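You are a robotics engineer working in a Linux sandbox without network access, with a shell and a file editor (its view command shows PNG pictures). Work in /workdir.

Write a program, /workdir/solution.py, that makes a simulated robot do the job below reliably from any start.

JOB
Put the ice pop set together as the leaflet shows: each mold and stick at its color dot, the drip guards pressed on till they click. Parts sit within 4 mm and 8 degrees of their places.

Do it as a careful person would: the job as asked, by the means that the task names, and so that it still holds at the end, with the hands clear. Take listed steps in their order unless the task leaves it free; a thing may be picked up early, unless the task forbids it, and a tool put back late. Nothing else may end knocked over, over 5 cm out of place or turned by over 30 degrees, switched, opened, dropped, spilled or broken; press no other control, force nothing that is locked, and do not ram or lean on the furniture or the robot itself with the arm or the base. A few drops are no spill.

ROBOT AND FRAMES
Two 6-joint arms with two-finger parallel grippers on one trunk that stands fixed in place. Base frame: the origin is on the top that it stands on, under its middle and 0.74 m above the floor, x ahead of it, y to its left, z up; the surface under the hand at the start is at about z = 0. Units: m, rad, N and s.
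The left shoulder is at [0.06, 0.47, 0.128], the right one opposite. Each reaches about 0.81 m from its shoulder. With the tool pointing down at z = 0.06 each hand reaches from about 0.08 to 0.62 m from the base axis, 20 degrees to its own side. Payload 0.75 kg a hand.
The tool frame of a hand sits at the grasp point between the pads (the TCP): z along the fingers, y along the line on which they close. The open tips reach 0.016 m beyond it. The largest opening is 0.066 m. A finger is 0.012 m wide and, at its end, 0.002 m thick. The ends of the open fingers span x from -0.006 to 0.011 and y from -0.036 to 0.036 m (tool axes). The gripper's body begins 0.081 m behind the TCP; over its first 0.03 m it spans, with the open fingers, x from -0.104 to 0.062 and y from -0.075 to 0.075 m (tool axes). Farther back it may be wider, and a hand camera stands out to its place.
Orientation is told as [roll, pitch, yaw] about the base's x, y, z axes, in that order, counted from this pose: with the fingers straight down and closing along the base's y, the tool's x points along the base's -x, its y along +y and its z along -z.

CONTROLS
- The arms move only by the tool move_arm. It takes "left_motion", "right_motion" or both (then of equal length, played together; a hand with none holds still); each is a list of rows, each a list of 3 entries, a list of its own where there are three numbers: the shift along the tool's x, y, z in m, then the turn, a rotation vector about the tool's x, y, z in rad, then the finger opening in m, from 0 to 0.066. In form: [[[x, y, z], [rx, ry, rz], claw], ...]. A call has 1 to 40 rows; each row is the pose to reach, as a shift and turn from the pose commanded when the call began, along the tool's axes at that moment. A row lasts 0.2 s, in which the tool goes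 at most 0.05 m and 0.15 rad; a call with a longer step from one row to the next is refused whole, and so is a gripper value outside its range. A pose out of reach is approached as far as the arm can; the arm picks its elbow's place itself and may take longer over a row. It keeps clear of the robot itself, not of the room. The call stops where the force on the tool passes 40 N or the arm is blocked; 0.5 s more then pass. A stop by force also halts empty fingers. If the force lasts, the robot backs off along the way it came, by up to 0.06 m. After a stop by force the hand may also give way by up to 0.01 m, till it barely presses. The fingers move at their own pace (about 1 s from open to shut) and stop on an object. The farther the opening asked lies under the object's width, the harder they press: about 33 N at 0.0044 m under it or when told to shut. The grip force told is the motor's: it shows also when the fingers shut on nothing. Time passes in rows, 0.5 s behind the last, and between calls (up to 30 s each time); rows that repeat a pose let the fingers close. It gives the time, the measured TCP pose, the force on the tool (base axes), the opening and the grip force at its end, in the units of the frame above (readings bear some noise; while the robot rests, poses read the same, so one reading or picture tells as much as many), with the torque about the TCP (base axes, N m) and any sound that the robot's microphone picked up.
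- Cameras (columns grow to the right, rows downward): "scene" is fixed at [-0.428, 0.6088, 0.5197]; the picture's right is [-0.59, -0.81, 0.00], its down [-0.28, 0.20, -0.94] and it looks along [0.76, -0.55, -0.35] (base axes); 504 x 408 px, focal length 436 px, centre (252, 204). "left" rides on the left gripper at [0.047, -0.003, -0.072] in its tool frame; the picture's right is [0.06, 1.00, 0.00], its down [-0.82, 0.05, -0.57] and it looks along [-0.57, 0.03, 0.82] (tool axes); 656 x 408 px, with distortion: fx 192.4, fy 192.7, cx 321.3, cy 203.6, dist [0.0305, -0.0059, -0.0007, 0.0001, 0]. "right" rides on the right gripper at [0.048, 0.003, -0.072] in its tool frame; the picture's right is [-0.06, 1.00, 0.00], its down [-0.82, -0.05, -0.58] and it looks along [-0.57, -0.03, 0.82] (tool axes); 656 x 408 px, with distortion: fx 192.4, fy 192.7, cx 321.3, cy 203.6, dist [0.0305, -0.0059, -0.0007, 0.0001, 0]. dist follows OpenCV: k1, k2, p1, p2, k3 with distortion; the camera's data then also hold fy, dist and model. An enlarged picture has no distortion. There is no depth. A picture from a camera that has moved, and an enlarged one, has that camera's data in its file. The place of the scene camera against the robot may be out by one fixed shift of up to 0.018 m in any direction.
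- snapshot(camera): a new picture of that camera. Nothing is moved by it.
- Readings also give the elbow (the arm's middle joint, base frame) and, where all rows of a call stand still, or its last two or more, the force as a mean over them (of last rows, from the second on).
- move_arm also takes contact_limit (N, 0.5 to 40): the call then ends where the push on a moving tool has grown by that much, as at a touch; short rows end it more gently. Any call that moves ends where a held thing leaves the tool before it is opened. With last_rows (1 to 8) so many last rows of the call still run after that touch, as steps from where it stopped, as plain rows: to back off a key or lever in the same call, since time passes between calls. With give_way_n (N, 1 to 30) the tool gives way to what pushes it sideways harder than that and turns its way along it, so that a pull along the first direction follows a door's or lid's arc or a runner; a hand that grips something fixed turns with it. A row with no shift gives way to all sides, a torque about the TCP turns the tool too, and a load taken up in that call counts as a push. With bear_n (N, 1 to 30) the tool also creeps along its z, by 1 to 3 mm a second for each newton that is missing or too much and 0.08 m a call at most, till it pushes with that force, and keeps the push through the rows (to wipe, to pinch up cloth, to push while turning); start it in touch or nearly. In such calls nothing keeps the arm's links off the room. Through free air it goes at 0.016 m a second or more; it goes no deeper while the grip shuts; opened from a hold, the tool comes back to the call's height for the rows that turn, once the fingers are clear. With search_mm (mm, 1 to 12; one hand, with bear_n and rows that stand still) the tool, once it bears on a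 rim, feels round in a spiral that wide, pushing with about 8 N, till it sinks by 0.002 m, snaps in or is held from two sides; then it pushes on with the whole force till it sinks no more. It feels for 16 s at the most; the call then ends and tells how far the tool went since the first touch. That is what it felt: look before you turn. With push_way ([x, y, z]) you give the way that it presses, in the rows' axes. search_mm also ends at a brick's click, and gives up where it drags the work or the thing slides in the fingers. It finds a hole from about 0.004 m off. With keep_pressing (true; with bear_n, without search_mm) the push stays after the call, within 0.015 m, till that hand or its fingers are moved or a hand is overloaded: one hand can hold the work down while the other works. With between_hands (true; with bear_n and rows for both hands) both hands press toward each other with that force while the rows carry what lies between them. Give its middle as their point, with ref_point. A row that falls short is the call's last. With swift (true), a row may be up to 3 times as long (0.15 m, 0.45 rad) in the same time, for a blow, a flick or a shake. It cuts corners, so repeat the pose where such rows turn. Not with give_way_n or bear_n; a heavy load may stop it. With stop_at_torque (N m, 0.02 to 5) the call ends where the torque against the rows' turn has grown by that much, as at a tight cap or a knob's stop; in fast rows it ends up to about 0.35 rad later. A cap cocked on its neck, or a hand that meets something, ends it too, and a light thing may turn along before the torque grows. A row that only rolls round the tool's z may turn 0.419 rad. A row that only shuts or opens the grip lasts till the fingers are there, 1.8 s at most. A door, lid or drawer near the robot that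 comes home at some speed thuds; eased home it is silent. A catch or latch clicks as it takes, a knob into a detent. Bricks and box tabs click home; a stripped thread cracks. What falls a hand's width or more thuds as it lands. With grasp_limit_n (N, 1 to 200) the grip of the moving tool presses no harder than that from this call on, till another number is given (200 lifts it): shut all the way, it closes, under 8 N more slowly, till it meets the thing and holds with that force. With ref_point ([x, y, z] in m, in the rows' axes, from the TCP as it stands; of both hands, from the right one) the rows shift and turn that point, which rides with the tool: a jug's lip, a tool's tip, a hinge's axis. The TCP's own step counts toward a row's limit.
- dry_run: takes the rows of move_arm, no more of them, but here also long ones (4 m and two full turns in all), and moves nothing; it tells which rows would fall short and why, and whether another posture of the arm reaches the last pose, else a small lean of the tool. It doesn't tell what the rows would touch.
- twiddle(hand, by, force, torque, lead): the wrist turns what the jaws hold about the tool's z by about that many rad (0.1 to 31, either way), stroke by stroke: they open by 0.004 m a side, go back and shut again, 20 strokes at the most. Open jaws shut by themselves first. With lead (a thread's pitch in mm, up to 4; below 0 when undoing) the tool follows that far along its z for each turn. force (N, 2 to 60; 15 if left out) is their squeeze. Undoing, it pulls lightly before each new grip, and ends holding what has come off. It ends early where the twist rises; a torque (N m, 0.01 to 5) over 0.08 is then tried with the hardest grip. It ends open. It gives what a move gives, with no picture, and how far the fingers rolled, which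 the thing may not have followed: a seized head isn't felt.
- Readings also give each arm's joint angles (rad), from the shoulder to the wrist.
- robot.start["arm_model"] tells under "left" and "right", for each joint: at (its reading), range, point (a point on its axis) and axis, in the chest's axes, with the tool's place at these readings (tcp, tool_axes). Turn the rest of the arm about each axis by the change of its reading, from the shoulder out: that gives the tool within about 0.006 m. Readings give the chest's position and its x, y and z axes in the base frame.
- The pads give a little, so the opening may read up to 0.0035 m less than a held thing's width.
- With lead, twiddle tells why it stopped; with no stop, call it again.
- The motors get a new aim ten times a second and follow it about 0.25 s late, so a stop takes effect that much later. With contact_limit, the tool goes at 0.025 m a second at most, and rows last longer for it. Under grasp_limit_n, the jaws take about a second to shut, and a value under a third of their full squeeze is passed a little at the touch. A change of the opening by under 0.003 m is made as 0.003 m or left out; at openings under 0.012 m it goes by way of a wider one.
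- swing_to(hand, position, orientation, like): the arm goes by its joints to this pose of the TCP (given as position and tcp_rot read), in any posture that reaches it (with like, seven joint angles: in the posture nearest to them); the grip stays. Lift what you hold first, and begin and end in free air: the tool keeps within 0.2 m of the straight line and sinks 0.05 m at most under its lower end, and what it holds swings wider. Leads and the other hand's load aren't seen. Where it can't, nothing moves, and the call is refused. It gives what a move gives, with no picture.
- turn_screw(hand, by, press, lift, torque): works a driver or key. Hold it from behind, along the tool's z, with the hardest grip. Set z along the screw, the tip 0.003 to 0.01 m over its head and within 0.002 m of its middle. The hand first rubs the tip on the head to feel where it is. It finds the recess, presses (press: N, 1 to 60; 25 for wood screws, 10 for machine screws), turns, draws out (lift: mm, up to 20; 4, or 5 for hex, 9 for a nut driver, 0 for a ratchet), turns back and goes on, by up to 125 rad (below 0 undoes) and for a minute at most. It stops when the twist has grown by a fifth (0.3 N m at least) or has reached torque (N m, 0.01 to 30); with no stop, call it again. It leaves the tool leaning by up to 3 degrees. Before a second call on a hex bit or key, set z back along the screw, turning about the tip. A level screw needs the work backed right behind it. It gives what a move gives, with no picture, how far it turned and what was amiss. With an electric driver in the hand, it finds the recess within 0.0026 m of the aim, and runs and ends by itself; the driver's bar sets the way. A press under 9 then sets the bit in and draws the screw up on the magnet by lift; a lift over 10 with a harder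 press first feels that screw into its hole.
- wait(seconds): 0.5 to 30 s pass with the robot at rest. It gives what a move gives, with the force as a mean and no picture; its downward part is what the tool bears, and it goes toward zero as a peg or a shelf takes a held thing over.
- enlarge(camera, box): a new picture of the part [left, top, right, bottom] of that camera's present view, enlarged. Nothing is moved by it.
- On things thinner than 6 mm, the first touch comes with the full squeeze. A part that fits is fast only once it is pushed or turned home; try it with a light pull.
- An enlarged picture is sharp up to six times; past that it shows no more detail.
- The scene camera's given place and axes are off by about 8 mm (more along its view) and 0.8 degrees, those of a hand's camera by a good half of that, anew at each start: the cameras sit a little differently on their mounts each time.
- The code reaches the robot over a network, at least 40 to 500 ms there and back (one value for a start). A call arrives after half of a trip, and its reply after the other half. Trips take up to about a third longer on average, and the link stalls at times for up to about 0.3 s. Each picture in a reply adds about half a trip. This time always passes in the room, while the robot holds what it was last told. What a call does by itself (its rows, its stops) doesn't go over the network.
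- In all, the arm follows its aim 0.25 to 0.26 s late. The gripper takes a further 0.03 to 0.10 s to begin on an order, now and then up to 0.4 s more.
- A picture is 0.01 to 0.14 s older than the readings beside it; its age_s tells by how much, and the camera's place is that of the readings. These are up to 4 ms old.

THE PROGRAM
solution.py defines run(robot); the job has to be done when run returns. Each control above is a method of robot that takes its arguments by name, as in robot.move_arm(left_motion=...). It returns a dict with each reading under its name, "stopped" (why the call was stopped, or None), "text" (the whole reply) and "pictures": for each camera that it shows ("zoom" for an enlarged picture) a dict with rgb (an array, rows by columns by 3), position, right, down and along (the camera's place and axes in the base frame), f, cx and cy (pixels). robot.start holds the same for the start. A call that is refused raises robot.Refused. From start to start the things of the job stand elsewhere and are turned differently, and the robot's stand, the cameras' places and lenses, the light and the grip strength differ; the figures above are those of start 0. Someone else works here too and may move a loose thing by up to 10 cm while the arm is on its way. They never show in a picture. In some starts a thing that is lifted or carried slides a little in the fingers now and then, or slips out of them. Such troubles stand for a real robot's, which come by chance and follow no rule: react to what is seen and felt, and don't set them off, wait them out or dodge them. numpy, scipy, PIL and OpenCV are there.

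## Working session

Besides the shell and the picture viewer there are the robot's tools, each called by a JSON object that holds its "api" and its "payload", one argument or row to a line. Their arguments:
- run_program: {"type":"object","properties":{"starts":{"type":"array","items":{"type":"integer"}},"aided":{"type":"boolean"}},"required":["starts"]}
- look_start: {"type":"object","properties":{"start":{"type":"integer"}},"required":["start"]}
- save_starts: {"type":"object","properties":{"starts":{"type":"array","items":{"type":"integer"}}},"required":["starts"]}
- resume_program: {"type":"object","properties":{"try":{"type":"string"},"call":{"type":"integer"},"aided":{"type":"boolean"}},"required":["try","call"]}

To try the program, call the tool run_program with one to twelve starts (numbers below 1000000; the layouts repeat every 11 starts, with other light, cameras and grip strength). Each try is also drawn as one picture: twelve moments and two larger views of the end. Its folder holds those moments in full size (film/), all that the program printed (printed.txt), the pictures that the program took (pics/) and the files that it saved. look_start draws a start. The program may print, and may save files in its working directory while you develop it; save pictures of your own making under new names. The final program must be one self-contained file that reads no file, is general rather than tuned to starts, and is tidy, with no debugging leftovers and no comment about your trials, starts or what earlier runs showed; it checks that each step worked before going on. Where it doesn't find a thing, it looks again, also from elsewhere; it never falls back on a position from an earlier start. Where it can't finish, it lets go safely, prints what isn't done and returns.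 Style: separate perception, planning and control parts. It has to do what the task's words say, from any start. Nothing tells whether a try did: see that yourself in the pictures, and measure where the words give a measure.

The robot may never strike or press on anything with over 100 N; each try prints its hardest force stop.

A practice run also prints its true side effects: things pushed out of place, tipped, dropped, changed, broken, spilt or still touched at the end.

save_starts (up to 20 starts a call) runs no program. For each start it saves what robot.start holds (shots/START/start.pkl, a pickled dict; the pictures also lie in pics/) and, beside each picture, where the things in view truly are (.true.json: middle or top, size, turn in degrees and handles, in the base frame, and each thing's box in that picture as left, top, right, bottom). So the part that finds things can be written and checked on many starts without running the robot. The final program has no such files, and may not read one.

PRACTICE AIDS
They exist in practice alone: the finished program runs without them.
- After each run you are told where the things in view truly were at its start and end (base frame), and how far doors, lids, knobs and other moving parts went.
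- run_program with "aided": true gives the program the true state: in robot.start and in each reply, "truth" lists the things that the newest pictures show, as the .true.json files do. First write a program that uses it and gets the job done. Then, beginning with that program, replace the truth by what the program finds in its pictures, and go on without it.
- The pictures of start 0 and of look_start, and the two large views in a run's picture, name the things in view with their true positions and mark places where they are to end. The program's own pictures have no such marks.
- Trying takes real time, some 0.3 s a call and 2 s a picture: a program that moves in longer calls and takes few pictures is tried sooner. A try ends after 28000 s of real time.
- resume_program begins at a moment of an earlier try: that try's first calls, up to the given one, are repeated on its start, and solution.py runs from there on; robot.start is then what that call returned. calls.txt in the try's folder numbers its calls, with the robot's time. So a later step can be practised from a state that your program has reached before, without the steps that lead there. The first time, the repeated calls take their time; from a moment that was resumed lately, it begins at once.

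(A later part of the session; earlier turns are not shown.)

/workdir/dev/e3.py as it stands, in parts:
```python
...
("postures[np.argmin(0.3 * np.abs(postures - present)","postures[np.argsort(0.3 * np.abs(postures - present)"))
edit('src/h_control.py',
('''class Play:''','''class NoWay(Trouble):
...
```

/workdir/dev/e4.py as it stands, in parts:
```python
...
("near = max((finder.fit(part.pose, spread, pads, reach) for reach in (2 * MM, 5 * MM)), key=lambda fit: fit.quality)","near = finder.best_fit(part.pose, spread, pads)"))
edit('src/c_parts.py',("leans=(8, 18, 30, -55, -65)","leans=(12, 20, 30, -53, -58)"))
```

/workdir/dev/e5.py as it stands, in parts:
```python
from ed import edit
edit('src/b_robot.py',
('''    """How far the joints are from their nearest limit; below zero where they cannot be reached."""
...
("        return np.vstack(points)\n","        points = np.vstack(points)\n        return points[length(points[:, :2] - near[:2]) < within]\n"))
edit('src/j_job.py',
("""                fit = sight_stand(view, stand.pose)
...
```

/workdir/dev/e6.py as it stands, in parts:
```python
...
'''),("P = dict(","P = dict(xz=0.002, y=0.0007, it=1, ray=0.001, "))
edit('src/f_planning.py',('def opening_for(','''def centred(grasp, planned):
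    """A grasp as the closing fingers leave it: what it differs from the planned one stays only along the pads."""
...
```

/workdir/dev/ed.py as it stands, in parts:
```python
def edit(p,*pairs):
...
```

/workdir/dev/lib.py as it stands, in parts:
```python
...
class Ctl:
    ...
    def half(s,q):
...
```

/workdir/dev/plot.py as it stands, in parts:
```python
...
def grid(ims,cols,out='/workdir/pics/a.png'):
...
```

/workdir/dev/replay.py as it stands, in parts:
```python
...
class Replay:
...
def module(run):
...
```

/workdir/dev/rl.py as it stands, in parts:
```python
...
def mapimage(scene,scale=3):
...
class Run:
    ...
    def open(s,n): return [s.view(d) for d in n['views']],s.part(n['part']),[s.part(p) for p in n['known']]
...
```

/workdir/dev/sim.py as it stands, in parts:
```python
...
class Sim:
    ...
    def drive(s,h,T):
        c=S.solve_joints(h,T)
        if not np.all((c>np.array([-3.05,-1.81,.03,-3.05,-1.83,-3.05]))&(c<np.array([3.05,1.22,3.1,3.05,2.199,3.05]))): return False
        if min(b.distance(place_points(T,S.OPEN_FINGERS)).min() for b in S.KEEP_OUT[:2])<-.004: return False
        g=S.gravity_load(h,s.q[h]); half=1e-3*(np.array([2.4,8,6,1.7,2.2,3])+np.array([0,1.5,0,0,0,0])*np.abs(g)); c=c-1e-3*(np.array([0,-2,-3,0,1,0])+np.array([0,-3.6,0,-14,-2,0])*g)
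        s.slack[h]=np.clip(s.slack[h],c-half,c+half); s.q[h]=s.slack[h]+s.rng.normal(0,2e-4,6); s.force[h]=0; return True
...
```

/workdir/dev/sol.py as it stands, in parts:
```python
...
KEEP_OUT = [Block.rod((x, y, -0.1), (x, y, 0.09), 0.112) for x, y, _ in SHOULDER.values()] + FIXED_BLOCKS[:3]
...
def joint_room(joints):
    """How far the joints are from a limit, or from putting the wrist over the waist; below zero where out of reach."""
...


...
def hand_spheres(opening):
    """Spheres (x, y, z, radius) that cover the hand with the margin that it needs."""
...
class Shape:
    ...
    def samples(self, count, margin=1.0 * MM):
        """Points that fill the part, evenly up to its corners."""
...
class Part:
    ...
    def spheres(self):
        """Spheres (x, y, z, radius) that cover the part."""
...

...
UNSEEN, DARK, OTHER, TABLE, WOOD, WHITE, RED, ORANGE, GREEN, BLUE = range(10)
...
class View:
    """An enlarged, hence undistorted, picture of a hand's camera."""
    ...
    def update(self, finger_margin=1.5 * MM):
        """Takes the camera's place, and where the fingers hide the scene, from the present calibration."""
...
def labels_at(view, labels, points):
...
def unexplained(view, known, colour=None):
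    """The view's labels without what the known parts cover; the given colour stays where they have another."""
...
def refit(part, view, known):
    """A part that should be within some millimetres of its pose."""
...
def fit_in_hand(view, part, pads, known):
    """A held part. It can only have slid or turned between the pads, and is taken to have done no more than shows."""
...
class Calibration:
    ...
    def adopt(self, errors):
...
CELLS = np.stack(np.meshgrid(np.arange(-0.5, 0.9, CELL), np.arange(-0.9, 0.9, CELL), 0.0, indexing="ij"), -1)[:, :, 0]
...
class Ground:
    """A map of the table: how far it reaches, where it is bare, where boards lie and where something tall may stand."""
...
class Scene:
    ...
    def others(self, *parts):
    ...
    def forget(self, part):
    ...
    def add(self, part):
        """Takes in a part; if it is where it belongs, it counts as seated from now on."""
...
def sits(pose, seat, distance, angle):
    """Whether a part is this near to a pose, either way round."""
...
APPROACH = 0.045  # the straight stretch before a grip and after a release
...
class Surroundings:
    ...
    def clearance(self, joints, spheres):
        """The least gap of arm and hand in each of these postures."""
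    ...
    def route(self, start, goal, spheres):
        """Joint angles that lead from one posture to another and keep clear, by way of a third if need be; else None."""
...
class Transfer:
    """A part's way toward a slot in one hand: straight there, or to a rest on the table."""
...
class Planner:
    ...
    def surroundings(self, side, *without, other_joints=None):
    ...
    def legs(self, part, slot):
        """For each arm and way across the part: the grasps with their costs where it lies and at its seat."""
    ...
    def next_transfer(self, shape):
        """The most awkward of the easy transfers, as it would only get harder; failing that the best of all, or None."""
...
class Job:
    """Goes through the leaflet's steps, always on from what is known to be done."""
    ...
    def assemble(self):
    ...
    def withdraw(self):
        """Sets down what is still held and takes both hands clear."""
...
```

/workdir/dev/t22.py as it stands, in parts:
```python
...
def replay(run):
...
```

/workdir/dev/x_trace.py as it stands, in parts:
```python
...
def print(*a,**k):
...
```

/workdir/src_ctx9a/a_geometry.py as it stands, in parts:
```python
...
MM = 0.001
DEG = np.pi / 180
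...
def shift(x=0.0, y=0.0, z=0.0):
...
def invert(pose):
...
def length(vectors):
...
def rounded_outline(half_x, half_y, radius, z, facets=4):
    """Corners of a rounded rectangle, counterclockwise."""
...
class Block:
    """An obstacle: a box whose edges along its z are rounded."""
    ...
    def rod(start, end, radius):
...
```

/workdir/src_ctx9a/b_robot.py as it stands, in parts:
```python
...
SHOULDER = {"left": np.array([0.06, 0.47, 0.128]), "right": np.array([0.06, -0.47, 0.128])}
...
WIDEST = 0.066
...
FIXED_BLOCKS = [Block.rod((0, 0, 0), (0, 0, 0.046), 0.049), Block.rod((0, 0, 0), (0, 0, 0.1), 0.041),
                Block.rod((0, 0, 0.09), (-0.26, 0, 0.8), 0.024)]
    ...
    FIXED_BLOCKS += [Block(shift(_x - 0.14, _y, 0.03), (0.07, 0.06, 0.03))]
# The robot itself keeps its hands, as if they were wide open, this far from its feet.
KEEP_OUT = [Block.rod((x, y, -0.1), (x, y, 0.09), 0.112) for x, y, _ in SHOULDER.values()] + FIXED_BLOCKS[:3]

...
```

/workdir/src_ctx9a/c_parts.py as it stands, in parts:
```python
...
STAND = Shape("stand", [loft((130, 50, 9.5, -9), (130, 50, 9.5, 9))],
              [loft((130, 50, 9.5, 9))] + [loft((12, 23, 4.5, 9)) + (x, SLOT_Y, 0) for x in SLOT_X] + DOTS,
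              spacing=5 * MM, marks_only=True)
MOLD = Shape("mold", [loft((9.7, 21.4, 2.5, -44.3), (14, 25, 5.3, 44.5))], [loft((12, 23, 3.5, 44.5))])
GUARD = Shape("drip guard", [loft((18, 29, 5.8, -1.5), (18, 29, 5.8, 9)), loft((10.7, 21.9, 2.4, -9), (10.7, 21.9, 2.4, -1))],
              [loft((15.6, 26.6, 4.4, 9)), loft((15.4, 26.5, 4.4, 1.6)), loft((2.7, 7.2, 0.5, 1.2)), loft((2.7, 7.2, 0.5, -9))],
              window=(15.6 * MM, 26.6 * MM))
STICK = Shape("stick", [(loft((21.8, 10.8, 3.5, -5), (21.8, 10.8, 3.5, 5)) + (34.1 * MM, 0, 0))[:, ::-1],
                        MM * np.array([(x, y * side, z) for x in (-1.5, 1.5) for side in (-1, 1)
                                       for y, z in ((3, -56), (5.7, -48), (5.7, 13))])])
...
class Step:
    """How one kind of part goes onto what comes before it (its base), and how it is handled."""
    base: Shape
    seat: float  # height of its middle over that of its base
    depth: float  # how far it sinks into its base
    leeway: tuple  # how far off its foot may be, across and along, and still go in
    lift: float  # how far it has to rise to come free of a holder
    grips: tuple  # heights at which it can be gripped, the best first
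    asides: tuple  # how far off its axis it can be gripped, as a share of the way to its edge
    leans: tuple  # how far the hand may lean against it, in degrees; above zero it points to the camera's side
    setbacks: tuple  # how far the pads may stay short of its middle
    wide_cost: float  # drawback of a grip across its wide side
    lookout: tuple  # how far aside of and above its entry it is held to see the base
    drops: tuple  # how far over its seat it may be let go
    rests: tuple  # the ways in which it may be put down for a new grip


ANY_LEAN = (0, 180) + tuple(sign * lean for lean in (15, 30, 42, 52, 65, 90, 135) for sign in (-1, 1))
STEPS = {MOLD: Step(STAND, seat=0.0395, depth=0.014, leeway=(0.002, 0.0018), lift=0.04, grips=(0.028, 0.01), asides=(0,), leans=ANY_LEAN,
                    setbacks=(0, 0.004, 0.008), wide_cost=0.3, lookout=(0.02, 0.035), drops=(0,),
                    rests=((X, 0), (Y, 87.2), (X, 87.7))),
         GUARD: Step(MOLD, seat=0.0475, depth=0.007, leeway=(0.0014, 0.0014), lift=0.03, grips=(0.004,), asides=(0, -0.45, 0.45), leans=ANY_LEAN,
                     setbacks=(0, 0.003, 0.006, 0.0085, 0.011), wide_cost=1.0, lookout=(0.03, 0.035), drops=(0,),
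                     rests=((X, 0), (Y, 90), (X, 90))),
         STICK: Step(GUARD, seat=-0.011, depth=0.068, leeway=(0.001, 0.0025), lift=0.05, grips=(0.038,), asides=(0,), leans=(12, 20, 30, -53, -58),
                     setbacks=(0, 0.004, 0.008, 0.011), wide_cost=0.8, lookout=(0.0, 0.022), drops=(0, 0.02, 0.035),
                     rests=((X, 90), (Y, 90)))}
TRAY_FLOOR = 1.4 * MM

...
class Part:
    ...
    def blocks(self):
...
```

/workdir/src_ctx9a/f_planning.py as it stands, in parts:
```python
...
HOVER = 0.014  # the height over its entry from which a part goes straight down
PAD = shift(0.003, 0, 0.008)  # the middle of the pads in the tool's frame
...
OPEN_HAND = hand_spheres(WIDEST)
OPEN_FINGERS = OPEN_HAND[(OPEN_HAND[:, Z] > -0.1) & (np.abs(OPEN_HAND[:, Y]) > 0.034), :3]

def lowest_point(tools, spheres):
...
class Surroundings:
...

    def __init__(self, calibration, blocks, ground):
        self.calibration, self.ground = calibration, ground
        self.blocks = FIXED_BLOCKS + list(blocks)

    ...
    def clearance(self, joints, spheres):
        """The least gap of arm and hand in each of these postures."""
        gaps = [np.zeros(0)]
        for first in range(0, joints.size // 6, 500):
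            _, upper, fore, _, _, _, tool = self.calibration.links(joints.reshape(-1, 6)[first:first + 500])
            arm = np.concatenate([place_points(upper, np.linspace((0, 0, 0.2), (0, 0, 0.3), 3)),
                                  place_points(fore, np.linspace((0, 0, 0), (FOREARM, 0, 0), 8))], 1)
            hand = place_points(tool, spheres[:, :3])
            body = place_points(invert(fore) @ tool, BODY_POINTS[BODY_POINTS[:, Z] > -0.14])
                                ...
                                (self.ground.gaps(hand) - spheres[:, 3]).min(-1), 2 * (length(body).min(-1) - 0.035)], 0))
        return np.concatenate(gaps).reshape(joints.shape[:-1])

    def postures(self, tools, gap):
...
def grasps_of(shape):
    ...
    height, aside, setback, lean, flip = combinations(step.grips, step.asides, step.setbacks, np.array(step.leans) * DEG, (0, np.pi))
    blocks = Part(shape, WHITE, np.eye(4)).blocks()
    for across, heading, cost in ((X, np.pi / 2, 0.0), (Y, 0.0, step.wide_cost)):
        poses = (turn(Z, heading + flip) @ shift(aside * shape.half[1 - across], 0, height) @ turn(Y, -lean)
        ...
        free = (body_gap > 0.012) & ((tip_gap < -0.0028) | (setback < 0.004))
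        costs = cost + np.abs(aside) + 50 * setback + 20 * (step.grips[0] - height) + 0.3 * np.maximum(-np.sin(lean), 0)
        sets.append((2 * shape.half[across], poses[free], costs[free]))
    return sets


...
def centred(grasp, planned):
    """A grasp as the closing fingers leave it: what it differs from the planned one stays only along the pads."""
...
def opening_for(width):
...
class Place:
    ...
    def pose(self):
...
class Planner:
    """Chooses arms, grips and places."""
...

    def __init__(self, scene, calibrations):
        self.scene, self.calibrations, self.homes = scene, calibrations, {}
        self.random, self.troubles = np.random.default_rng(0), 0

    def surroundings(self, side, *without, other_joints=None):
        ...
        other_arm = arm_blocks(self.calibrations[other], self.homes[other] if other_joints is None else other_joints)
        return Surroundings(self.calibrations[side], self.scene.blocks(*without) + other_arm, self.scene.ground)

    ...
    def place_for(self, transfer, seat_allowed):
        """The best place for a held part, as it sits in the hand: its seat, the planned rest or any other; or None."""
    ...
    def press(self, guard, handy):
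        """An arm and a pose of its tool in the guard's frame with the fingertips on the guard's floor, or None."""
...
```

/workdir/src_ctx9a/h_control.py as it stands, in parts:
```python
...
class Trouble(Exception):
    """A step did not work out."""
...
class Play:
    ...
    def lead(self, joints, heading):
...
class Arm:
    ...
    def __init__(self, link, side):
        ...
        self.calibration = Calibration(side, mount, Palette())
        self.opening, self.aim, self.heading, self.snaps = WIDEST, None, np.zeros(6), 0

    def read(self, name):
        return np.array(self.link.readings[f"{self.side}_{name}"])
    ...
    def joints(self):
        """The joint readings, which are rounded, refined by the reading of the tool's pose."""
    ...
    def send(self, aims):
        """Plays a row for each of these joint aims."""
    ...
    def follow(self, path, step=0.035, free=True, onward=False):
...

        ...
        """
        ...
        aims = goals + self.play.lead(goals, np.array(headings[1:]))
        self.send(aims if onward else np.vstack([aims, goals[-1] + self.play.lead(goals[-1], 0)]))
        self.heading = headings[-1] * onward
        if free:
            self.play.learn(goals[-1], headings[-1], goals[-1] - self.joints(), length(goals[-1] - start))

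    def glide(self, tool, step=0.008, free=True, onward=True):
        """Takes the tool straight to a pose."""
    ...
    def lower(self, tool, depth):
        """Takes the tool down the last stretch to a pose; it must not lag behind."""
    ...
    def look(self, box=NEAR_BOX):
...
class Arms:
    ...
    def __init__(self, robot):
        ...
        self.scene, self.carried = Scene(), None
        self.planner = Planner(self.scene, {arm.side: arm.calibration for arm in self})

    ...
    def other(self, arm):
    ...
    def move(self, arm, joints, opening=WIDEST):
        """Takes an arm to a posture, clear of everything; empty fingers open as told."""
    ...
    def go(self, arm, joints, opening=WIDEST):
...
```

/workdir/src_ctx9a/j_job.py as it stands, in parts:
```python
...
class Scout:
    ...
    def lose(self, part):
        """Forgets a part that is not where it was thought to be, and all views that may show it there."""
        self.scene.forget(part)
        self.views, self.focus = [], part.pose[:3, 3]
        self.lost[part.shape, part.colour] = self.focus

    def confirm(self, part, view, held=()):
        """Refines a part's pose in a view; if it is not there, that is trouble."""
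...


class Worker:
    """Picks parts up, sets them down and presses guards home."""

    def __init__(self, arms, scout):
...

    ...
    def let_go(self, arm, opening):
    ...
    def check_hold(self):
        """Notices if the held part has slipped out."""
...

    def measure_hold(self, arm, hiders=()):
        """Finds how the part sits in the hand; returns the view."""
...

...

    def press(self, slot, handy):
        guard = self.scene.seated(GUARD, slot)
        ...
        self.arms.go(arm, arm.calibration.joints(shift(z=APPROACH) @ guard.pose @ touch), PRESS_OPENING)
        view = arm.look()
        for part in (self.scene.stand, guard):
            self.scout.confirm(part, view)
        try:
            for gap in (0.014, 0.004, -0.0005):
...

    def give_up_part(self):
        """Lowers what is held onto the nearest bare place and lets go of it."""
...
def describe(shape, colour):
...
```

```bash
cd /workdir/dev; export OMP_NUM_THREADS=1 OPENBLAS_NUM_THREADS=1; python - <<'E'
from ed import edit
edit('src/c_parts.py',
("    setbacks: tuple  # how far the pads","    good_leans: tuple  # the range of leans in which the camera shows it well, and the drawback of the others\n    setbacks: tuple  # how far the pads"),
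(("STEPS = {MOLD:","TRAY_FLOOR ="),'''STEPS = {MOLD: Step(STAND, seat=0.0395, depth=0.014, leeway=(0.002, 0.0018), lift=0.04, grips=(0.028, 0.01), asides=(0,),
                    leans=ANY_LEAN, good_leans=(-35, 5, 0.75), setbacks=(0, 0.004, 0.008), wide_cost=0.4,
                    lookout=(0.02, 0.035), drops=(0,), rests=((X, 0), (Y, 87.2), (X, 87.7))),
         GUARD: Step(MOLD, seat=0.0475, depth=0.007, leeway=(0.0014, 0.0014), lift=0.03, grips=(0.004,), asides=(0, -0.45, 0.45),
                     leans=ANY_LEAN, good_leans=(-5, 185, 0.15), setbacks=(0, 0.003, 0.006, 0.0085, 0.011), wide_cost=1.0,
                     lookout=(0.03, 0.035), drops=(0,), rests=((X, 0), (Y, 90), (X, 90))),
         STICK: Step(GUARD, seat=-0.011, depth=0.068, leeway=(0.001, 0.0025), lift=0.05, grips=(0.038,), asides=(0,),
                     leans=(12, 20, 30, -53, -58), good_leans=(0, 35, 0.25), setbacks=(0, 0.004, 0.008, 0.011), wide_cost=0.8,
                     lookout=(0.007, 0.022), drops=(0, 0.02, 0.035), rests=((X, 90), (Y, 90)))}
'''))
edit('src/b_robot.py',
("# The robot itself keeps its hands, as if they were wide open, this far from its feet.\nKEEP_OUT = [Block.rod((x, y, -0.1), (x, y, 0.09), 0.112) for x, y, _ in SHOULDER.values()] + FIXED_BLOCKS[:3]",
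 "# The robot itself keeps its hands, as if they were wide open, this far from its feet and shoulders.\nKEEP_OUT = FIXED_BLOCKS[:3] + [Block.rod((x, y, -0.1), (x, y, height), radius) for x, y, _ in SHOULDER.values()\n                               for height, radius in ((0.09, 0.112), (0.22, 0.093))]"))
edit('src/f_planning.py',
("OPEN_FINGERS = OPEN_HAND[(OPEN_HAND[:, Z] > -0.1) & (np.abs(OPEN_HAND[:, Y]) > 0.034), :3]","HAND_HULL = OPEN_HAND[(OPEN_HAND[:, Z] < -0.075) | (np.abs(OPEN_HAND[:, Y]) > 0.034), :3]"),
("OPEN_FINGERS","HAND_HULL"),
("""    def __init__(self, calibration, blocks, ground):
        self.calibration, self.ground = calibration, ground
""","""    def __init__(self, calibration, blocks, ground, barred=()):
        self.calibration, self.ground, self.barred = calibration, ground, np.reshape(barred, (-1, 6))
"""),
("""        return np.concatenate(gaps).reshape(joints.shape[:-1])
""","""        from_barred = length(joints[..., None, :] - self.barred).min(-1, initial=np.inf)
        return np.minimum(np.concatenate(gaps).reshape(joints.shape[:-1]), 0.1 * (from_barred - 0.15))
"""),
("""        costs = cost + np.abs(aside) + 50 * setback + 20 * (step.grips[0] - height) + 0.3 * np.maximum(-np.sin(lean), 0)
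""","""        costs = cost + np.abs(aside) + 50 * setback + 20 * (step.grips[0] - height) + lean_costs
"""),
("""    blocks = Part(shape, WHITE, np.eye(4)).blocks()
    for across""","""    blocks, (least, most, drawback) = Part(shape, WHITE, np.eye(4)).blocks(), step.good_leans
    lean_costs = drawback * ((lean < least * DEG) | (lean > most * DEG))
    for across"""),
("""    def __init__(self, scene, calibrations):
        self.scene, self.calibrations, self.homes = scene, calibrations, {}
""","""    def __init__(self, scene, calibrations, barred):
        self.scene, self.calibrations, self.barred, self.homes = scene, calibrations, barred, {}
"""),
("self.scene.blocks(*without) + other_arm, self.scene.ground)","self.scene.blocks(*without) + other_arm, self.scene.ground, self.barred[side])"))
edit('src/h_control.py',
("        self.opening, self.aim, self.heading, self.snaps = WIDEST, None, np.zeros(6), 0\n","        self.opening, self.aim, self.heading, self.snaps = WIDEST, None, np.zeros(6), 0\n        self.barred = []  # postures short of which it was stopped\n"),
("""        self.send(aims if onward else np.vstack([aims, goals[-1] + self.play.lead(goals[-1], 0)]))
""","""        try:
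            self.send(aims if onward else np.vstack([aims, goals[-1] + self.play.lead(goals[-1], 0)]))
        except Trouble:
            self.barred.append(goals[min(np.argmin(length(goals - self.joints())) + 2, len(goals) - 1)])
            raise
"""),
("Planner(self.scene, {arm.side: arm.calibration for arm in self})","Planner(self.scene, {arm.side: arm.calibration for arm in self}, {arm.side: arm.barred for arm in self})"))
edit('src/j_job.py',
(("    def confirm(self, part, view, held=()):","\n\nclass Worker"),'''    def track(self, part, view, held):
        """Refines a part's pose in a view; tells whether it is there."""
        fit = refit(part, view, [other for other in self.scene.others(part) if other.shape is not STAND] + list(held))
        there = fit.quality > max(0.55, 0.85 - 0.5 * fit.filled)
        if there:
            self.scene.move(part, fit.pose)
        return there

    def confirm(self, part, view, held=()):
        """Refines the pose of a part, and first of the stand if that bears it; if the part is not there, that is trouble."""
        suspect = part if part.slot is None or self.track(self.scene.stand, view, held) else self.scene.stand
        if not self.track(part, view, held):
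            self.lose(suspect)
            raise Trouble(f"the {describe(suspect.shape, suspect.colour)} is not where it was")
'''),
("""        self.scene.forget(part)
        self.arms.carried = transfer
""","""        self.scene.forget(part)
        self.arms.carried, transfer.grasp = transfer, centred(invert(part.pose) @ arm.tool(), transfer.grasp)
"""),
(("    def measure_hold(self, arm, hiders=()):","    def press(self, slot, handy):"),'''    def measure_hold(self, arm):
        """Finds how the part sits in the hand; returns the view."""
        self.check_hold()
        transfer, view = self.arms.carried, arm.look()
        part, tool = transfer.part, arm.calibration.tool(view.joints)
        part.pose = tool @ invert(transfer.grasp)
        inserted = part.shape is MOLD and lowest_point(part.pose, part.shape.corners) < 2 * STAND.half[Z]
        fit = fit_in_hand(view, part, tool @ PAD, self.scene.parts if inserted else self.scene.others(self.scene.stand))
        if fit.quality < 0.5:
            raise Trouble(f"the {describe(part.shape, part.colour)} does not show well in the hand")
        part.pose, transfer.grasp = fit.pose, invert(fit.pose) @ tool
        return view

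    def check_place(self, place, view, part):
        if place.base:
            return self.scout.confirm(place.base, view, [part])
        ring = place.pose[:3, 3] * (1, 1, 0) + np.vstack([rounded_outline(r, r, r, 0) for r in (0.02, 0.04)])
        if (labels_at(view, unexplained(view, [part]), ring) >= RED).sum() > 2:
            self.scene.ground.bare[length(CELLS - place.pose[:3, 3]) < 0.08] = 0
            self.arms.carried.rest = None
            raise Trouble("the place on the table is taken")

    def unload(self):
        """Brings the held part to its place; if that keeps failing, to a rest on the table."""
        transfer = self.arms.carried
        transfer.attempts += 1
        place = self.planner.place_for(transfer, seat_allowed=transfer.attempts <= 4)
        if place is None or transfer.attempts > 7:
            self.give_up_part()
        else:
            self.put(place)

    def line_up(self, arm, place, planned):
        """Brings the held part just over a place; tells whether it got there with the hand about as planned."""
        transfer = self.arms.carried
        part, foot = transfer.part, shift(z=-transfer.part.shape.half[Z])
        for _ in range(3):
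            if not sits(place.pose @ transfer.grasp, planned, 8 * MM, 6 * DEG):
                return False
            arm.line_up(shift(z=place.depth) @ place.pose @ transfer.grasp, (invert(transfer.grasp) @ foot)[:3, 3])
            view = self.measure_hold(arm)
            if place.base:
                self.scout.confirm(place.base, view, [part])
            miss = (invert(place.pose) @ part.pose @ foot)[:2, 3]
            if sits(place.pose @ transfer.grasp, arm.tool(), place.depth + 0.01, 2 * DEG) and (not place.base or length(miss / STEPS[part.shape].leeway) < 1):
                return True
        raise Trouble(f"the {describe(part.shape, part.colour)} is not in line")

    def put(self, place):
        transfer = self.arms.carried
        arm, part, planned = self.arms.by_side[transfer.side], transfer.part, place.pose @ transfer.grasp
        self.arms.go(arm, arm.calibration.joints(lookout(part.shape, place.depth, planned)))
        self.check_place(place, self.measure_hold(arm), part)
        self.scout.views = []
        try:
            if not self.line_up(arm, place, planned):
                return
            arm.lower(place.pose @ transfer.grasp, place.depth)
            self.measure_hold(arm)
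            if not sits(part.pose, place.pose, 3 * MM, 5 * DEG):
                raise Trouble(f"the {describe(part.shape, part.colour)} does not sit right")
            self.arms.carried = None
        finally:
            if self.arms.carried:
                arm.glide(shift(z=max(planned[Z, 3] + place.depth + HOVER - arm.tool()[Z, 3], 0)) @ arm.tool(), step=0.005)
        part.pose = shift(z=-place.drop) @ part.pose
        self.scene.add(part)
        self.scene.clicked -= {transfer.slot} if part.shape is GUARD and place.base else set()
        self.let_go(arm, opening_for(transfer.width))
        self.scout.confirm(part, arm.look())

'''),
("""        view = arm.look()
        for part in (self.scene.stand, guard):
            self.scout.confirm(part, view)
        try:""","""        self.scout.confirm(guard, arm.look())
        try:"""))
E
grep -n "def lowest_point" -A2 ../src/f_planning.py; cat ../src/a_geometry.py | sed -n 20,126p | grep -n "^def \|^class \|    def " 
```

```text
16:def lowest_point(tools, spheres):
17-    return (tools[..., Z, :3] @ spheres[:, :3].T - spheres[:, 3]).min(-1) + tools[..., Z, 3]
18-
6:def make_pose(rotation, position):
13:def shift(x=0.0, y=0.0, z=0.0):
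17:def turn(axis, angle):
26:def invert(pose):
31:def place_points(pose, points):
35:def from_twist(twist):
42:def to_twist(pose):
47:def blend(start, end, shares):
53:def length(vectors):
57:def unit(vectors):
61:def apart(first, second):
67:def heading_of(pose):
71:def levelled(pose, height):
75:def combinations(*axes):
80:def rounded_outline(half_x, half_y, radius, z, facets=4):
91:class Block:
97:    def distance(self, points):
104:    def rod(start, end, radius):
```

```bash
cd /workdir/runs; grep -n -B14 -m1 "no free way" 023_start6/trace.txt | cut -c1-150; echo ...; tail -32 023_start6/trace.txt | cut -c1-170 | uniq -c
```

```text
44- 249 #96 identify green stick at 315 -145 56: 314 -143 64 tilt 1 q0.89 f0.92 a0.79 c1.00 n86 views 2 
45- 249 #96 identify blue stick at 400 -240 64: 397 -239 64 tilt 1 q0.90 f0.80 a0.70 c1.00 n179 views 3 (4.7s)
46- 258 #98 identify drip guard at 356 -354 21: 357 -353 18 tilt 1 q0.92 f0.97 a0.84 c1.00 n300 views 2 (15.9s)
47- 258 #98 identify drip guard at 279 -262 16: 276 -259 17 tilt 1 q0.90 f0.86 a0.75 c0.97 n373 views 2 (8.6s)
48- 258 #98 identify drip guard at 315 -306 13: 317 -306 18 tilt 1 q0.83 f0.90 a0.78 c0.97 n343 views 2 (16.2s)
49- 258 #98 identify drip guard at 200 -226 13: 203 -225 17 tilt 0 q0.87 f0.93 a0.81 c1.00 n345 views 2 (16.0s)
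50- 258 #98 plan green mold slot 2 left w50 grasp-tilt 65 cost 2.3  (3.2s)
51- 290 #101   refit green mold q0.95 f0.94 a0.69 n94 d -1.5 0.3 -0.9 deg 0.1 0.1 -0.3 
52- 307 #109   in hand q0.95 f0.98 a0.70 n62 d 1.1 -0.1 0.1 deg -0.6 -0.7 0.1 
53- 307 #109   refit stand q0.81 f0.75 a0.00 n8 d 0.4 -0.6 -0.1 deg -0.0 0.0 -0.1 
54- 316 #115   in hand q0.95 f0.98 a0.69 n63 d 0.2 -0.1 0.0 deg 0.0 -0.0 0.1 
55- 320 #118   in hand q0.95 f0.96 a0.65 n61 d 0.1 -0.0 0.1 deg 0.0 -0.4 0.1 
56- 324 #121   refit green mold q0.85 f0.89 a0.65 n86 d 0.2 0.6 -0.6 deg -0.2 0.0 -0.3 
57- 324 #121 plan blue mold slot 3 right w28 grasp-tilt 52 cost 1.4  (1.6s)
58:Trouble: the right arm has no free way.
...
      1  416 #162   in hand q0.82 f0.99 a0.70 n101 d -10.4 0.4 -3.3 deg 0.2 4.2 0.2 
      1  416 #162   refit stand q0.58 f0.75 a0.00 n0 d 0.0 0.0 0.0 deg 0.0 0.0 0.0 
      1  419 #165   in hand q0.87 f0.97 a0.68 n95 d 1.6 0.3 2.2 deg 0.1 -0.1 0.1 
      1  419 #165   refit stand q0.94 f0.75 a0.00 n36 d -0.0 0.1 -0.0 deg -0.0 0.0 0.1 
      1  427 #171   in hand q0.85 f0.76 a0.37 n77 d 3.1 -0.1 0.8 deg -0.6 -2.4 -0.1 
      1 Trouble: the blue mold is not in line.
      1  435 #175   in hand q0.93 f0.99 a0.71 n98 d 2.3 -0.7 3.5 deg 0.1 4.3 0.5 
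      1  443 #180   in hand q0.94 f0.99 a0.71 n100 d -0.0 -0.1 -0.0 deg -0.2 0.1 0.3 
      1  444 #182   in hand q0.95 f0.97 a0.69 n101 d 0.0 -0.0 -0.0 deg 0.0 -0.0 0.1 
      1  448 #185   refit blue mold q0.87 f0.99 a0.73 n136 d -0.7 -0.2 -0.1 deg -0.2 -0.7 -0.1 
      1  448 #185 plan blue mold slot 3 right w28 grasp-tilt 0 cost 0.5  
      1  459 #188   refit blue mold q0.95 f0.91 a0.61 n116 d 0.2 -0.1 0.2 deg 0.6 0.7 -0.5 
      1  474 #196   in hand q0.92 f0.77 a0.46 n48 d 0.4 -0.1 0.4 deg -0.1 -0.5 0.2 
      1  474 #196   refit stand q0.90 f0.96 a0.63 n259 d 0.3 0.3 -0.4 deg -0.1 0.0 -0.1 
      1  481 #201   in hand q0.92 f0.71 a0.41 n46 d 0.1 0.1 0.7 deg -0.1 -0.0 0.1 
      1  485 #204   in hand q0.92 f0.95 a0.52 n39 d 0.0 0.2 -0.6 deg 0.4 -0.1 -0.0 
      1  489 #207   refit blue mold q0.90 f0.75 a0.41 n110 d -0.0 -0.6 0.1 deg 0.2 -0.1 -0.1 
      1  489 #207 plan red mold slot 0 left w50 grasp-tilt 90 cost 7.9 via 75 215 12 (2.6s)
      1  503 #210   refit red mold q0.97 f0.97 a0.71 n92 d 0.3 0.3 0.9 deg 0.5 0.4 0.1 
      1  520 #218   in hand q0.95 f0.93 a0.64 n59 d -0.4 -0.2 -0.2 deg -0.3 -0.4 0.1 
      1  528 #224   in hand q0.96 f0.94 a0.65 n59 d -0.0 -0.0 -0.1 deg -0.0 -0.1 0.1 
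      1  530 #226   in hand q0.95 f0.94 a0.64 n59 d -0.3 0.0 0.1 deg 0.0 0.5 0.0 
      1  535 #229   refit red mold q0.95 f0.96 a0.69 n90 d 0.3 0.3 0.1 deg 0.1 1.2 0.1 
      1  535 #229 plan red mold slot 0 left w50 grasp-tilt 65 cost 4.3  
      1  543 #231   refit red mold q0.93 f0.98 a0.73 n140 d 1.1 -0.5 -0.9 deg -0.2 -0.2 -0.4 
      1  560 #239   in hand q0.87 f0.97 a0.67 n101 d -0.9 -0.1 0.5 deg -0.0 -0.3 0.3 
      1  560 #239   refit stand q0.92 f0.85 a0.23 n107 d 0.5 -0.8 -0.4 deg -0.1 -0.2 -0.1 
      1  566 #244   in hand q0.90 f0.98 a0.68 n104 d -0.1 0.0 -0.1 deg -0.1 0.3 -0.2 
      1  570 #247   in hand q0.86 f0.99 a0.66 n81 d 0.2 -0.0 0.2 deg 0.0 -0.4 0.2 
      1  575 #250   refit red mold q0.86 f0.93 a0.67 n128 d 1.1 0.2 0.2 deg 0.1 -0.3 -0.1 
      1 Not done: no mold sits at the orange dot; no drip guard sits at the red dot; no drip guard sits at the orange dot; no drip guard sits at the green dot; no drip guard sits
      1 calls 252 real 1064 s in calls 836 s
```

```bash
cd /workdir/dev; export OMP_NUM_THREADS=1 OPENBLAS_NUM_THREADS=1; python - <<'E'
from ed import edit
edit('src/j_job.py',
("    def measure_hold(self, arm):","    def measure_hold(self, arm, lowered=False):"),
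("""        inserted = part.shape is MOLD and lowest_point(part.pose, part.shape.corners) < 2 * STAND.half[Z]
        fit = fit_in_hand(view, part, tool @ PAD, self.scene.parts if inserted else""","""        fit = fit_in_hand(view, part, tool @ PAD, self.scene.parts if lowered else"""),
(("    def line_up(self, arm, place, planned):","        part.pose = shift(z=-place.drop)"),'''    def line_up(self, arm, place, planned):
        """Brings the held part just over a place; tells whether that went with the hand about as planned."""
        transfer = self.arms.carried
        part, foot = transfer.part, shift(z=-transfer.part.shape.half[Z])
        for attempt in itertools.count():
            tool, miss = place.pose @ transfer.grasp, (invert(place.pose) @ part.pose @ foot)[:2, 3]
            if not sits(tool, planned, 8 * MM, 6 * DEG):
                return False
            if attempt and (place.base is None or length(miss / STEPS[part.shape].leeway) < 1):
                return True
            if attempt == 3:
                raise Trouble(f"the {describe(part.shape, part.colour)} is not in line")
            arm.line_up(shift(z=place.depth) @ tool, (invert(transfer.grasp) @ foot)[:3, 3])
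            view = self.measure_hold(arm)
            if place.base:
                self.scout.confirm(place.base, view, [part])

    def put(self, place):
        transfer = self.arms.carried
        arm, part, planned = self.arms.by_side[transfer.side], transfer.part, place.pose @ transfer.grasp
        self.arms.go(arm, arm.calibration.joints(lookout(part.shape, place.depth, planned)))
        self.check_place(place, self.measure_hold(arm), part)
        self.scout.views = []
        try:
            if not self.line_up(arm, place, planned):
                return
            arm.lower(place.pose @ transfer.grasp, place.depth)
            self.measure_hold(arm, lowered=True)
            if not sits(part.pose, place.pose, 3 * MM, 5 * DEG):
                raise Trouble(f"the {describe(part.shape, part.colour)} does not sit right")
            self.arms.carried = None
        finally:
            rise = planned[Z, 3] + place.depth + HOVER - arm.tool()[Z, 3]
            if self.arms.carried and rise > 0:
                arm.glide(shift(z=rise) @ arm.tool(), step=0.005)
'''))
edit('dev/sim.py',("S.OPEN_FINGERS)).min() for b in S.KEEP_OUT[:2])","S.HAND_HULL)).min() for b in S.KEEP_OUT[3:])"))
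E
cd ..; python build.py; cd dev; cat t43.py t45.py replay.py | cut -c1-260; sed -n 58,85p ../runs/023_start6/trace.txt | cut -c1-120
```

```text
2200 lines
import sim,sol as S,numpy as np,sys,traceback
from sol import *
s=sim.Sim(int(sys.argv[1])); job=S.Job(s)
old=Surroundings.route
def route(self,start,goal,sp):
    r=old(self,start,goal,sp)
    if r is None:
        print('no route',start,goal,self.clearance(np.array([start,goal]),sp),self.calibration.tool(np.array([start,goal]))[:,:3,3]); 
        P=np.linspace(start,goal,20); print(self.clearance(P,sp)); H=place_points(self.calibration.tool(P),sp[:,:3]); print((self.ground.gaps(H)-sp[:,3]).min(1)); traceback.print_stack(limit=6)
        import rl; from plot import grid; grid([rl.mapimage(job.scene)],1,'/workdir/pics/a.png'); sys.exit()
    return r
Surroundings.route=route
job.assemble()
import sim,sol as S,numpy as np,sys,traceback,rl
from sol import *
from plot import grid
s=sim.Sim(int(sys.argv[1])); job=S.Job(s)
old=Arm.follow
def follow(self,path,*a,**k):
    print(self.side,self.joints(),path[-1],len(path),self.calibration.tool(path[-1])[:3,3])
    try: old(self,path,*a,**k)
    except Trouble:
        print(np.c_[path,joint_room(path)][::3]); grid([rl.mapimage(job.scene)]+[cv2.resize(v.rgb,None,fx=.4,fy=.4) for v in job.scout.views][:0],1,'/workdir/pics/a.png'); sys.exit()
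Arm.follow=follow
job.assemble()
"""replays a real run with the code it ran (or with the present one while the calls agree); stores each fit with its view.
usage: replay.py RUN [last call]  -> runs/RUN/fits.pkl (list of dict(call,kind,shape,colour,prior,pose,q,side,joints,opening,errors,known))"""
import sys, pickle, numpy as np, types, rl
class End(BaseException): pass
class Refused(Exception): pass
class Replay:
    Refused=Refused
    def __init__(s,run,last=10**9): s.run=run; s.L=rl.load(run); s.i=0; s.last=last; s.start=s.full(0)
    def full(s,i):
        r=dict(s.L[i][2]); r['pictures']={c:rl.picture(s.run,s.L,i,c) for c in r.get('pictures',{})}; return r
    def __getattr__(s,name):
        def call(**k):
            s.i+=1
            if s.i>=len(s.L) or s.i>s.last: raise End()
            n,kk,r=s.L[s.i]
            if n!=name or list(k)!=list(kk): print('DIVERGES at',s.i,n,name); raise End()
            if isinstance(r,str): raise Refused(r)
            return s.full(s.i)
        return call
def module(run):
    text=open(f'/workdir/runs/{run}/solution.py').read().split('\ndef install(')[0]; M=types.ModuleType('ran'); sys.modules['ran']=M; exec(compile(text,'ran','exec'),vars(M)); return M
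if __name__=='__main__':
    import trace_hooks, io, contextlib
    run=sys.argv[1]; M=module(run); R=Replay(run)
    class Rec:
        notes=[]
        @property
        def log(s): return range(R.i+1)
    M.REC=Rec(); trace_hooks.install(M,lambda:0)
    try:
        with contextlib.redirect_stdout(io.StringIO()) as out: M.run(R)
    except End: pass
    print(R.i,len(R.L),out.getvalue()[-300:]); pickle.dump(Rec.notes,open(f'/workdir/runs/{run}/notes.pkl','wb'))
Trouble: the right arm has no free way.
 330 #122 plan blue mold slot 3 right w28 grasp-tilt 52 cost 1.4  
Trouble: the right arm has no free way.
 330 #122 plan blue mold slot 3 right w28 grasp-tilt 42 cost 1.7  
Trouble: the right arm has no free way.
 330 #122 plan blue mold slot 3 right w28 grasp-tilt 42 cost 1.9  
Trouble: the right arm has no free way.
 330 #122 plan blue mold slot 3 right w28 grasp-tilt 52 cost 1.7  
Trouble: the right arm has no free way.
 330 #122 plan blue mold slot 3 right w28 grasp-tilt 52 cost 1.5  
Trouble: the right arm has no free way.
 330 #122 plan blue mold slot 3 right w28 grasp-tilt 42 cost 1.8  
Trouble: the right arm has no free way.
 330 #122 plan blue mold slot 3 right w28 grasp-tilt 65 cost 1.9  
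Trouble: the right arm has no free way.
 330 #122 plan blue mold slot 3 right w28 grasp-tilt 52 cost 1.5  
Trouble: the right arm has no free way.
 330 #122 plan blue mold slot 3 right w28 grasp-tilt 52 cost 2.1  
Trouble: the right arm has no free way.
 330 #122 plan blue mold slot 3 left w50 grasp-tilt 42 cost 1.7  
 355 #124   refit blue mold q0.81 f0.92 a0.68 n125 d -1.4 -0.2 0.4 deg -0.1 2.6 -0.1 
 374 #132   in hand q0.92 f0.95 a0.69 n98 d 0.9 -0.0 -0.2 deg -0.2 -3.4 -0.1 
 374 #132   refit stand q0.78 f0.93 a0.26 n21 d 0.6 0.6 0.0 deg 0.0 -0.0 -0.1 
 383 #138   in hand q0.87 f0.77 a0.41 n83 d 0.4 0.1 0.1 deg 0.2 -0.5 -0.1 
 387 #141   in hand q0.90 f0.69 a0.06 n21 d 3.3 -0.1 -2.7 deg -0.1 -5.0 -0.0 
Trouble: the blue mold does not sit right.
 392 #145   in hand q0.73 f0.99 a0.71 n92 d -4.4 -0.1 -1.2 deg 0.3 8.0 -0.1 
 392 #145   refit stand q0.58 f0.75 a0.00 n0 d 0.0 0.0 0.0 deg 0.0 0.0 0.0 
```

```bash
cd /workdir/dev; export OMP_NUM_THREADS=1 OPENBLAS_NUM_THREADS=1; cat > state.py <<'E'
"""state.py RUN call...: replays a real run with the code it ran and stores the job's state right after those calls were digested; load(run,call) rebuilds it with the present code"""
import sys,pickle,numpy as np,io,contextlib,types,cv2
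import replay,rl
def pack(job,M):
    sc=job.scene; P=lambda p:(p.shape.name,p.colour,p.pose,p.slot); g=dict(vars(sc.ground)); g['boards']=[(b.pose,b.half,b.radius) for b in g['boards']]; t=job.arms.carried
    V=lambda v:dict(side=v.calibration.side,joints=v.joints,opening=v.opening,rgb=cv2.imencode('.png',v.rgb)[1],f=v.focal,c=v.centre)
    return dict(parts=list(map(P,sc.parts)),first=list(map(P,sc.first_seen)),ground=g,dots=sc.dots,homes=job.planner.homes,readings={k:v for k,v in job.arms.by_side['left'].link.readings.items() if k!='pictures'},
        cal={a.side:(a.calibration.mount,a.calibration.errors,a.calibration.palette.table,a.calibration.palette.white) for a in job.arms},
        carried=t and (P(t.part),t.slot,t.side,t.width,t.grasp),views=list(map(V,job.scout.views)),map_views=list(map(V,job.scout.map_views)),samples={k:V(v) for k,v in job.scout.samples.items()})
def load(run,call):
    import sol as S
    d=pickle.load(open(f'out/state_{run}_{call}.pkl','rb')); L=rl.load(run); rob=types.SimpleNamespace(start=L[0][2]); job=S.Job(rob); sc=job.scene
    P=lambda p:S.Part({x.name:x for x in (S.STAND,S.MOLD,S.GUARD,S.STICK)}[p[0]],*p[1:])
    sc.parts,sc.first_seen,sc.dots=list(map(P,d['parts'])),list(map(P,d['first'])),d['dots']; sc.ground=S.Ground.__new__(S.Ground); vars(sc.ground).update(d['ground']); sc.ground.boards=[S.Block(*b) for b in d['ground']['boards']]
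    job.planner.homes.update(d['homes']); job.arms.by_side['left'].link.readings=d['readings']
    for a in job.arms: m,e,t,w=d['cal'][a.side]; a.calibration.adopt(e); a.calibration.palette.table,a.calibration.palette.white=t,w
    if d['carried']: p,*r=d['carried']; job.arms.carried=S.Transfer(P(p),*r,None,0)
    V=lambda v:S.View(dict(rgb=cv2.imdecode(v['rgb'],1),f=v['f'],cx=v['c'][0]+.5,cy=v['c'][1]+.5),job.arms.by_side[v['side']].calibration,v['joints'],v['opening'])
    job.scout.views,job.scout.map_views,job.scout.samples=list(map(V,d['views'])),list(map(V,d['map_views'])),{k:V(v) for k,v in d['samples'].items()}
    return job
if __name__=='__main__':
    run=sys.argv[1]; calls=sorted(map(int,sys.argv[2:])); M=replay.module(run); box=[]
    class R(replay.Replay):
        def __getattr__(s,name):
            f=replay.Replay.__getattr__(s,name)
            def call(**k):
                if s.i in calls: pickle.dump(pack(box[0],M),open(f'out/state_{run}_{s.i}.pkl','wb')); print('saved',s.i,file=sys.stderr)
                return f(**k)
            return call
    rob=R(run,calls[-1]); box.append(M.Job(rob))
    try:
        with contextlib.redirect_stdout(io.StringIO()): box[0].assemble(); box[0].withdraw(); rob.i=len(rob.L)
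    except replay.End: pass
E
grep -n -B8 -m1 "no free way" ../runs/023_start9/trace.txt | cut -c1-150; grep -A3 "no free way" ../runs/023_start9/trace.txt | tail -5 | cut -c1-150
(timeout 570 python state.py 023_start6 121 122 229 247 & timeout 570 python state.py 023_start9 214 215; wait) 2>&1 | tail
```

```text
90- 451 #191   in hand q0.95 f0.99 a0.73 n56 d 0.0 -0.3 0.2 deg -0.6 -0.1 0.0 
91-Trouble: the part does not go in.
92- 461 #196   in hand q0.94 f0.99 a0.73 n54 d 0.0 0.4 -0.4 deg 1.3 -0.2 0.0 
93- 470 #202   in hand q0.94 f0.99 a0.72 n55 d 0.0 0.1 -0.2 deg 0.4 -0.0 -0.0 
94- 472 #204   in hand q0.93 f0.98 a0.70 n54 d -0.0 -0.1 0.0 deg -0.1 0.0 -0.0 
95- 476 #207   refit blue mold q0.88 f0.99 a0.74 n102 d -0.2 -2.3 0.4 deg 0.6 0.3 -0.1 
96- 476 #207 plan orange mold slot 1 left w28 grasp-tilt 30 cost 1.5  
97- 484 #209   refit orange mold q0.94 f0.78 a0.39 n102 d -0.3 0.2 -0.9 deg 0.3 -0.2 -0.2 
98:Trouble: the left arm has no free way.
Trouble: the left arm has no free way.
Trouble: the left arm has no free way.
 529 #230 identify orange mold at 274 45 44: 274 45 46 tilt 1 q0.88 f0.82 a0.65 c1.00 n247 views 2 (2.3s)
 529 #230 plan orange mold slot 1 right w28 grasp-tilt 15 cost 0.9  
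 547 #233   refit orange mold q0.92 f0.65 a0.26 n106 d 0.4 0.5 -0.4 deg -1.1 0.3 -0.1 
saved 121
saved 214
saved 215
saved 122
saved 229
saved 247
```

```bash
cd /workdir/dev; export OMP_NUM_THREADS=1 OPENBLAS_NUM_THREADS=1; cat > t67.py <<'E'
import state,rl,numpy as np,sys,time
from sol import *
from plot import grid
j=state.load('023_start6',122); ims=[rl.mapimage(j.scene)]
for a in j.arms: print(a.side,a.joints(),a.tool()[:3,3],'home',j.planner.homes[a.side],a.calibration.tool(j.planner.homes[a.side])[:3,3])
t=j.planner.next_transfer(MOLD); print(t.part.colour,t.side,t.width,t.cost,t.part.pose[:3,3])
for p in j.scene.parts:
    if p.colour==BLUE and p.shape is MOLD:
        for side,width,grasps,pick,put in j.planner.legs(p,3):
            b=np.argmin(pick+put); a=j.arms.by_side[side]
            if np.isinf(pick+put).all(): continue
            goal=a.calibration.joints(p.pose@grasps[b]@shift(z=-APPROACH)); sp=hand_spheres(opening_for(width))
            ar=j.planner.surroundings(side); t0=time.time(); r=ar.route(j.planner.homes[side],goal,sp); print(side,width,(pick+put)[b],goal,a.calibration.tool(goal)[:3,3],ar.clearance(np.array([j.planner.homes[side],goal]),sp),r is not None,time.time()-t0)
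            if r is None: P=np.linspace(j.planner.homes[side],goal,20); print(ar.clearance(P,sp))
j=state.load('023_start9',215); ims.append(rl.mapimage(j.scene)); t=j.arms.carried; a=j.arms.by_side[t.side]; print(a.joints(),a.tool()[:3,3])
pl=j.planner.place_for(t,True); goal=a.calibration.joints(lookout(MOLD,pl.depth,pl.pose@t.grasp)); sp=np.vstack([hand_spheres(t.width),Part(MOLD,0,invert(t.grasp)).spheres()]); ar=j.planner.surroundings(t.side,other_joints=j.arms.other(a).joints())
print(goal,a.calibration.tool(goal)[:3,3],ar.clearance(np.array([a.joints(),goal]),sp),ar.route(a.joints(),goal,sp) is not None); P=np.linspace(a.joints(),goal,20); print(ar.clearance(P,sp)); print(joint_room(P))
grid(ims,1,'/workdir/pics/a.png')
E
python t67.py
```

```text
left [-0.454 -0.438  1.705 -0.001  1.866  1.087] [0.25  0.375 0.314] home [-0.453 -0.44   1.703 -0.     1.865  1.088] [0.25  0.375 0.315]
right [ 0.086 -0.511  1.758  0.031  1.88   0.023] [ 0.249 -0.45   0.315] home [ 0.081 -0.505  1.753  0.034  1.885  0.017] [ 0.25  -0.45   0.315]
9 left 0.05 1.887246885356804 [-0.142  0.126  0.052]
left 0.05 1.887246885356804 [-2.424  0.157  1.782  0.539  1.26   1.269] [-0.162  0.146  0.125] [0.021 0.016] True 0.026500225067138672
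right 0.028 2.903755669287385 [ 2.206  0.852  0.853 -0.886  1.345 -1.627] [-0.171  0.094  0.111] [0.03  0.009] False 1.6503643989562988
[ 0.03   0.03   0.03   0.03   0.03   0.03   0.03   0.03   0.03   0.03   0.03   0.03   0.03   0.03   0.021 -0.043 -0.058 -0.042  0.023  0.009]
[-1.317  0.111  1.878  0.609  1.132  1.57 ] [0.251 0.114 0.125]
[-1.135  0.689  0.974 -0.362  1.166 -2.269] [ 0.253 -0.11   0.121] [-0.     0.023] False
[-0.    -0.006 -0.004 -0.     0.004  0.007  0.009  0.013  0.011  0.004 -0.004  0.004  0.006  0.012  0.012  0.009  0.011  0.014  0.018  0.023]
[0.832 0.833 0.835 0.837 0.839 0.841 0.842 0.844 0.816 0.785 0.755 0.724 0.694 0.663 0.633 0.602 0.572 0.541 0.511 0.481]
```

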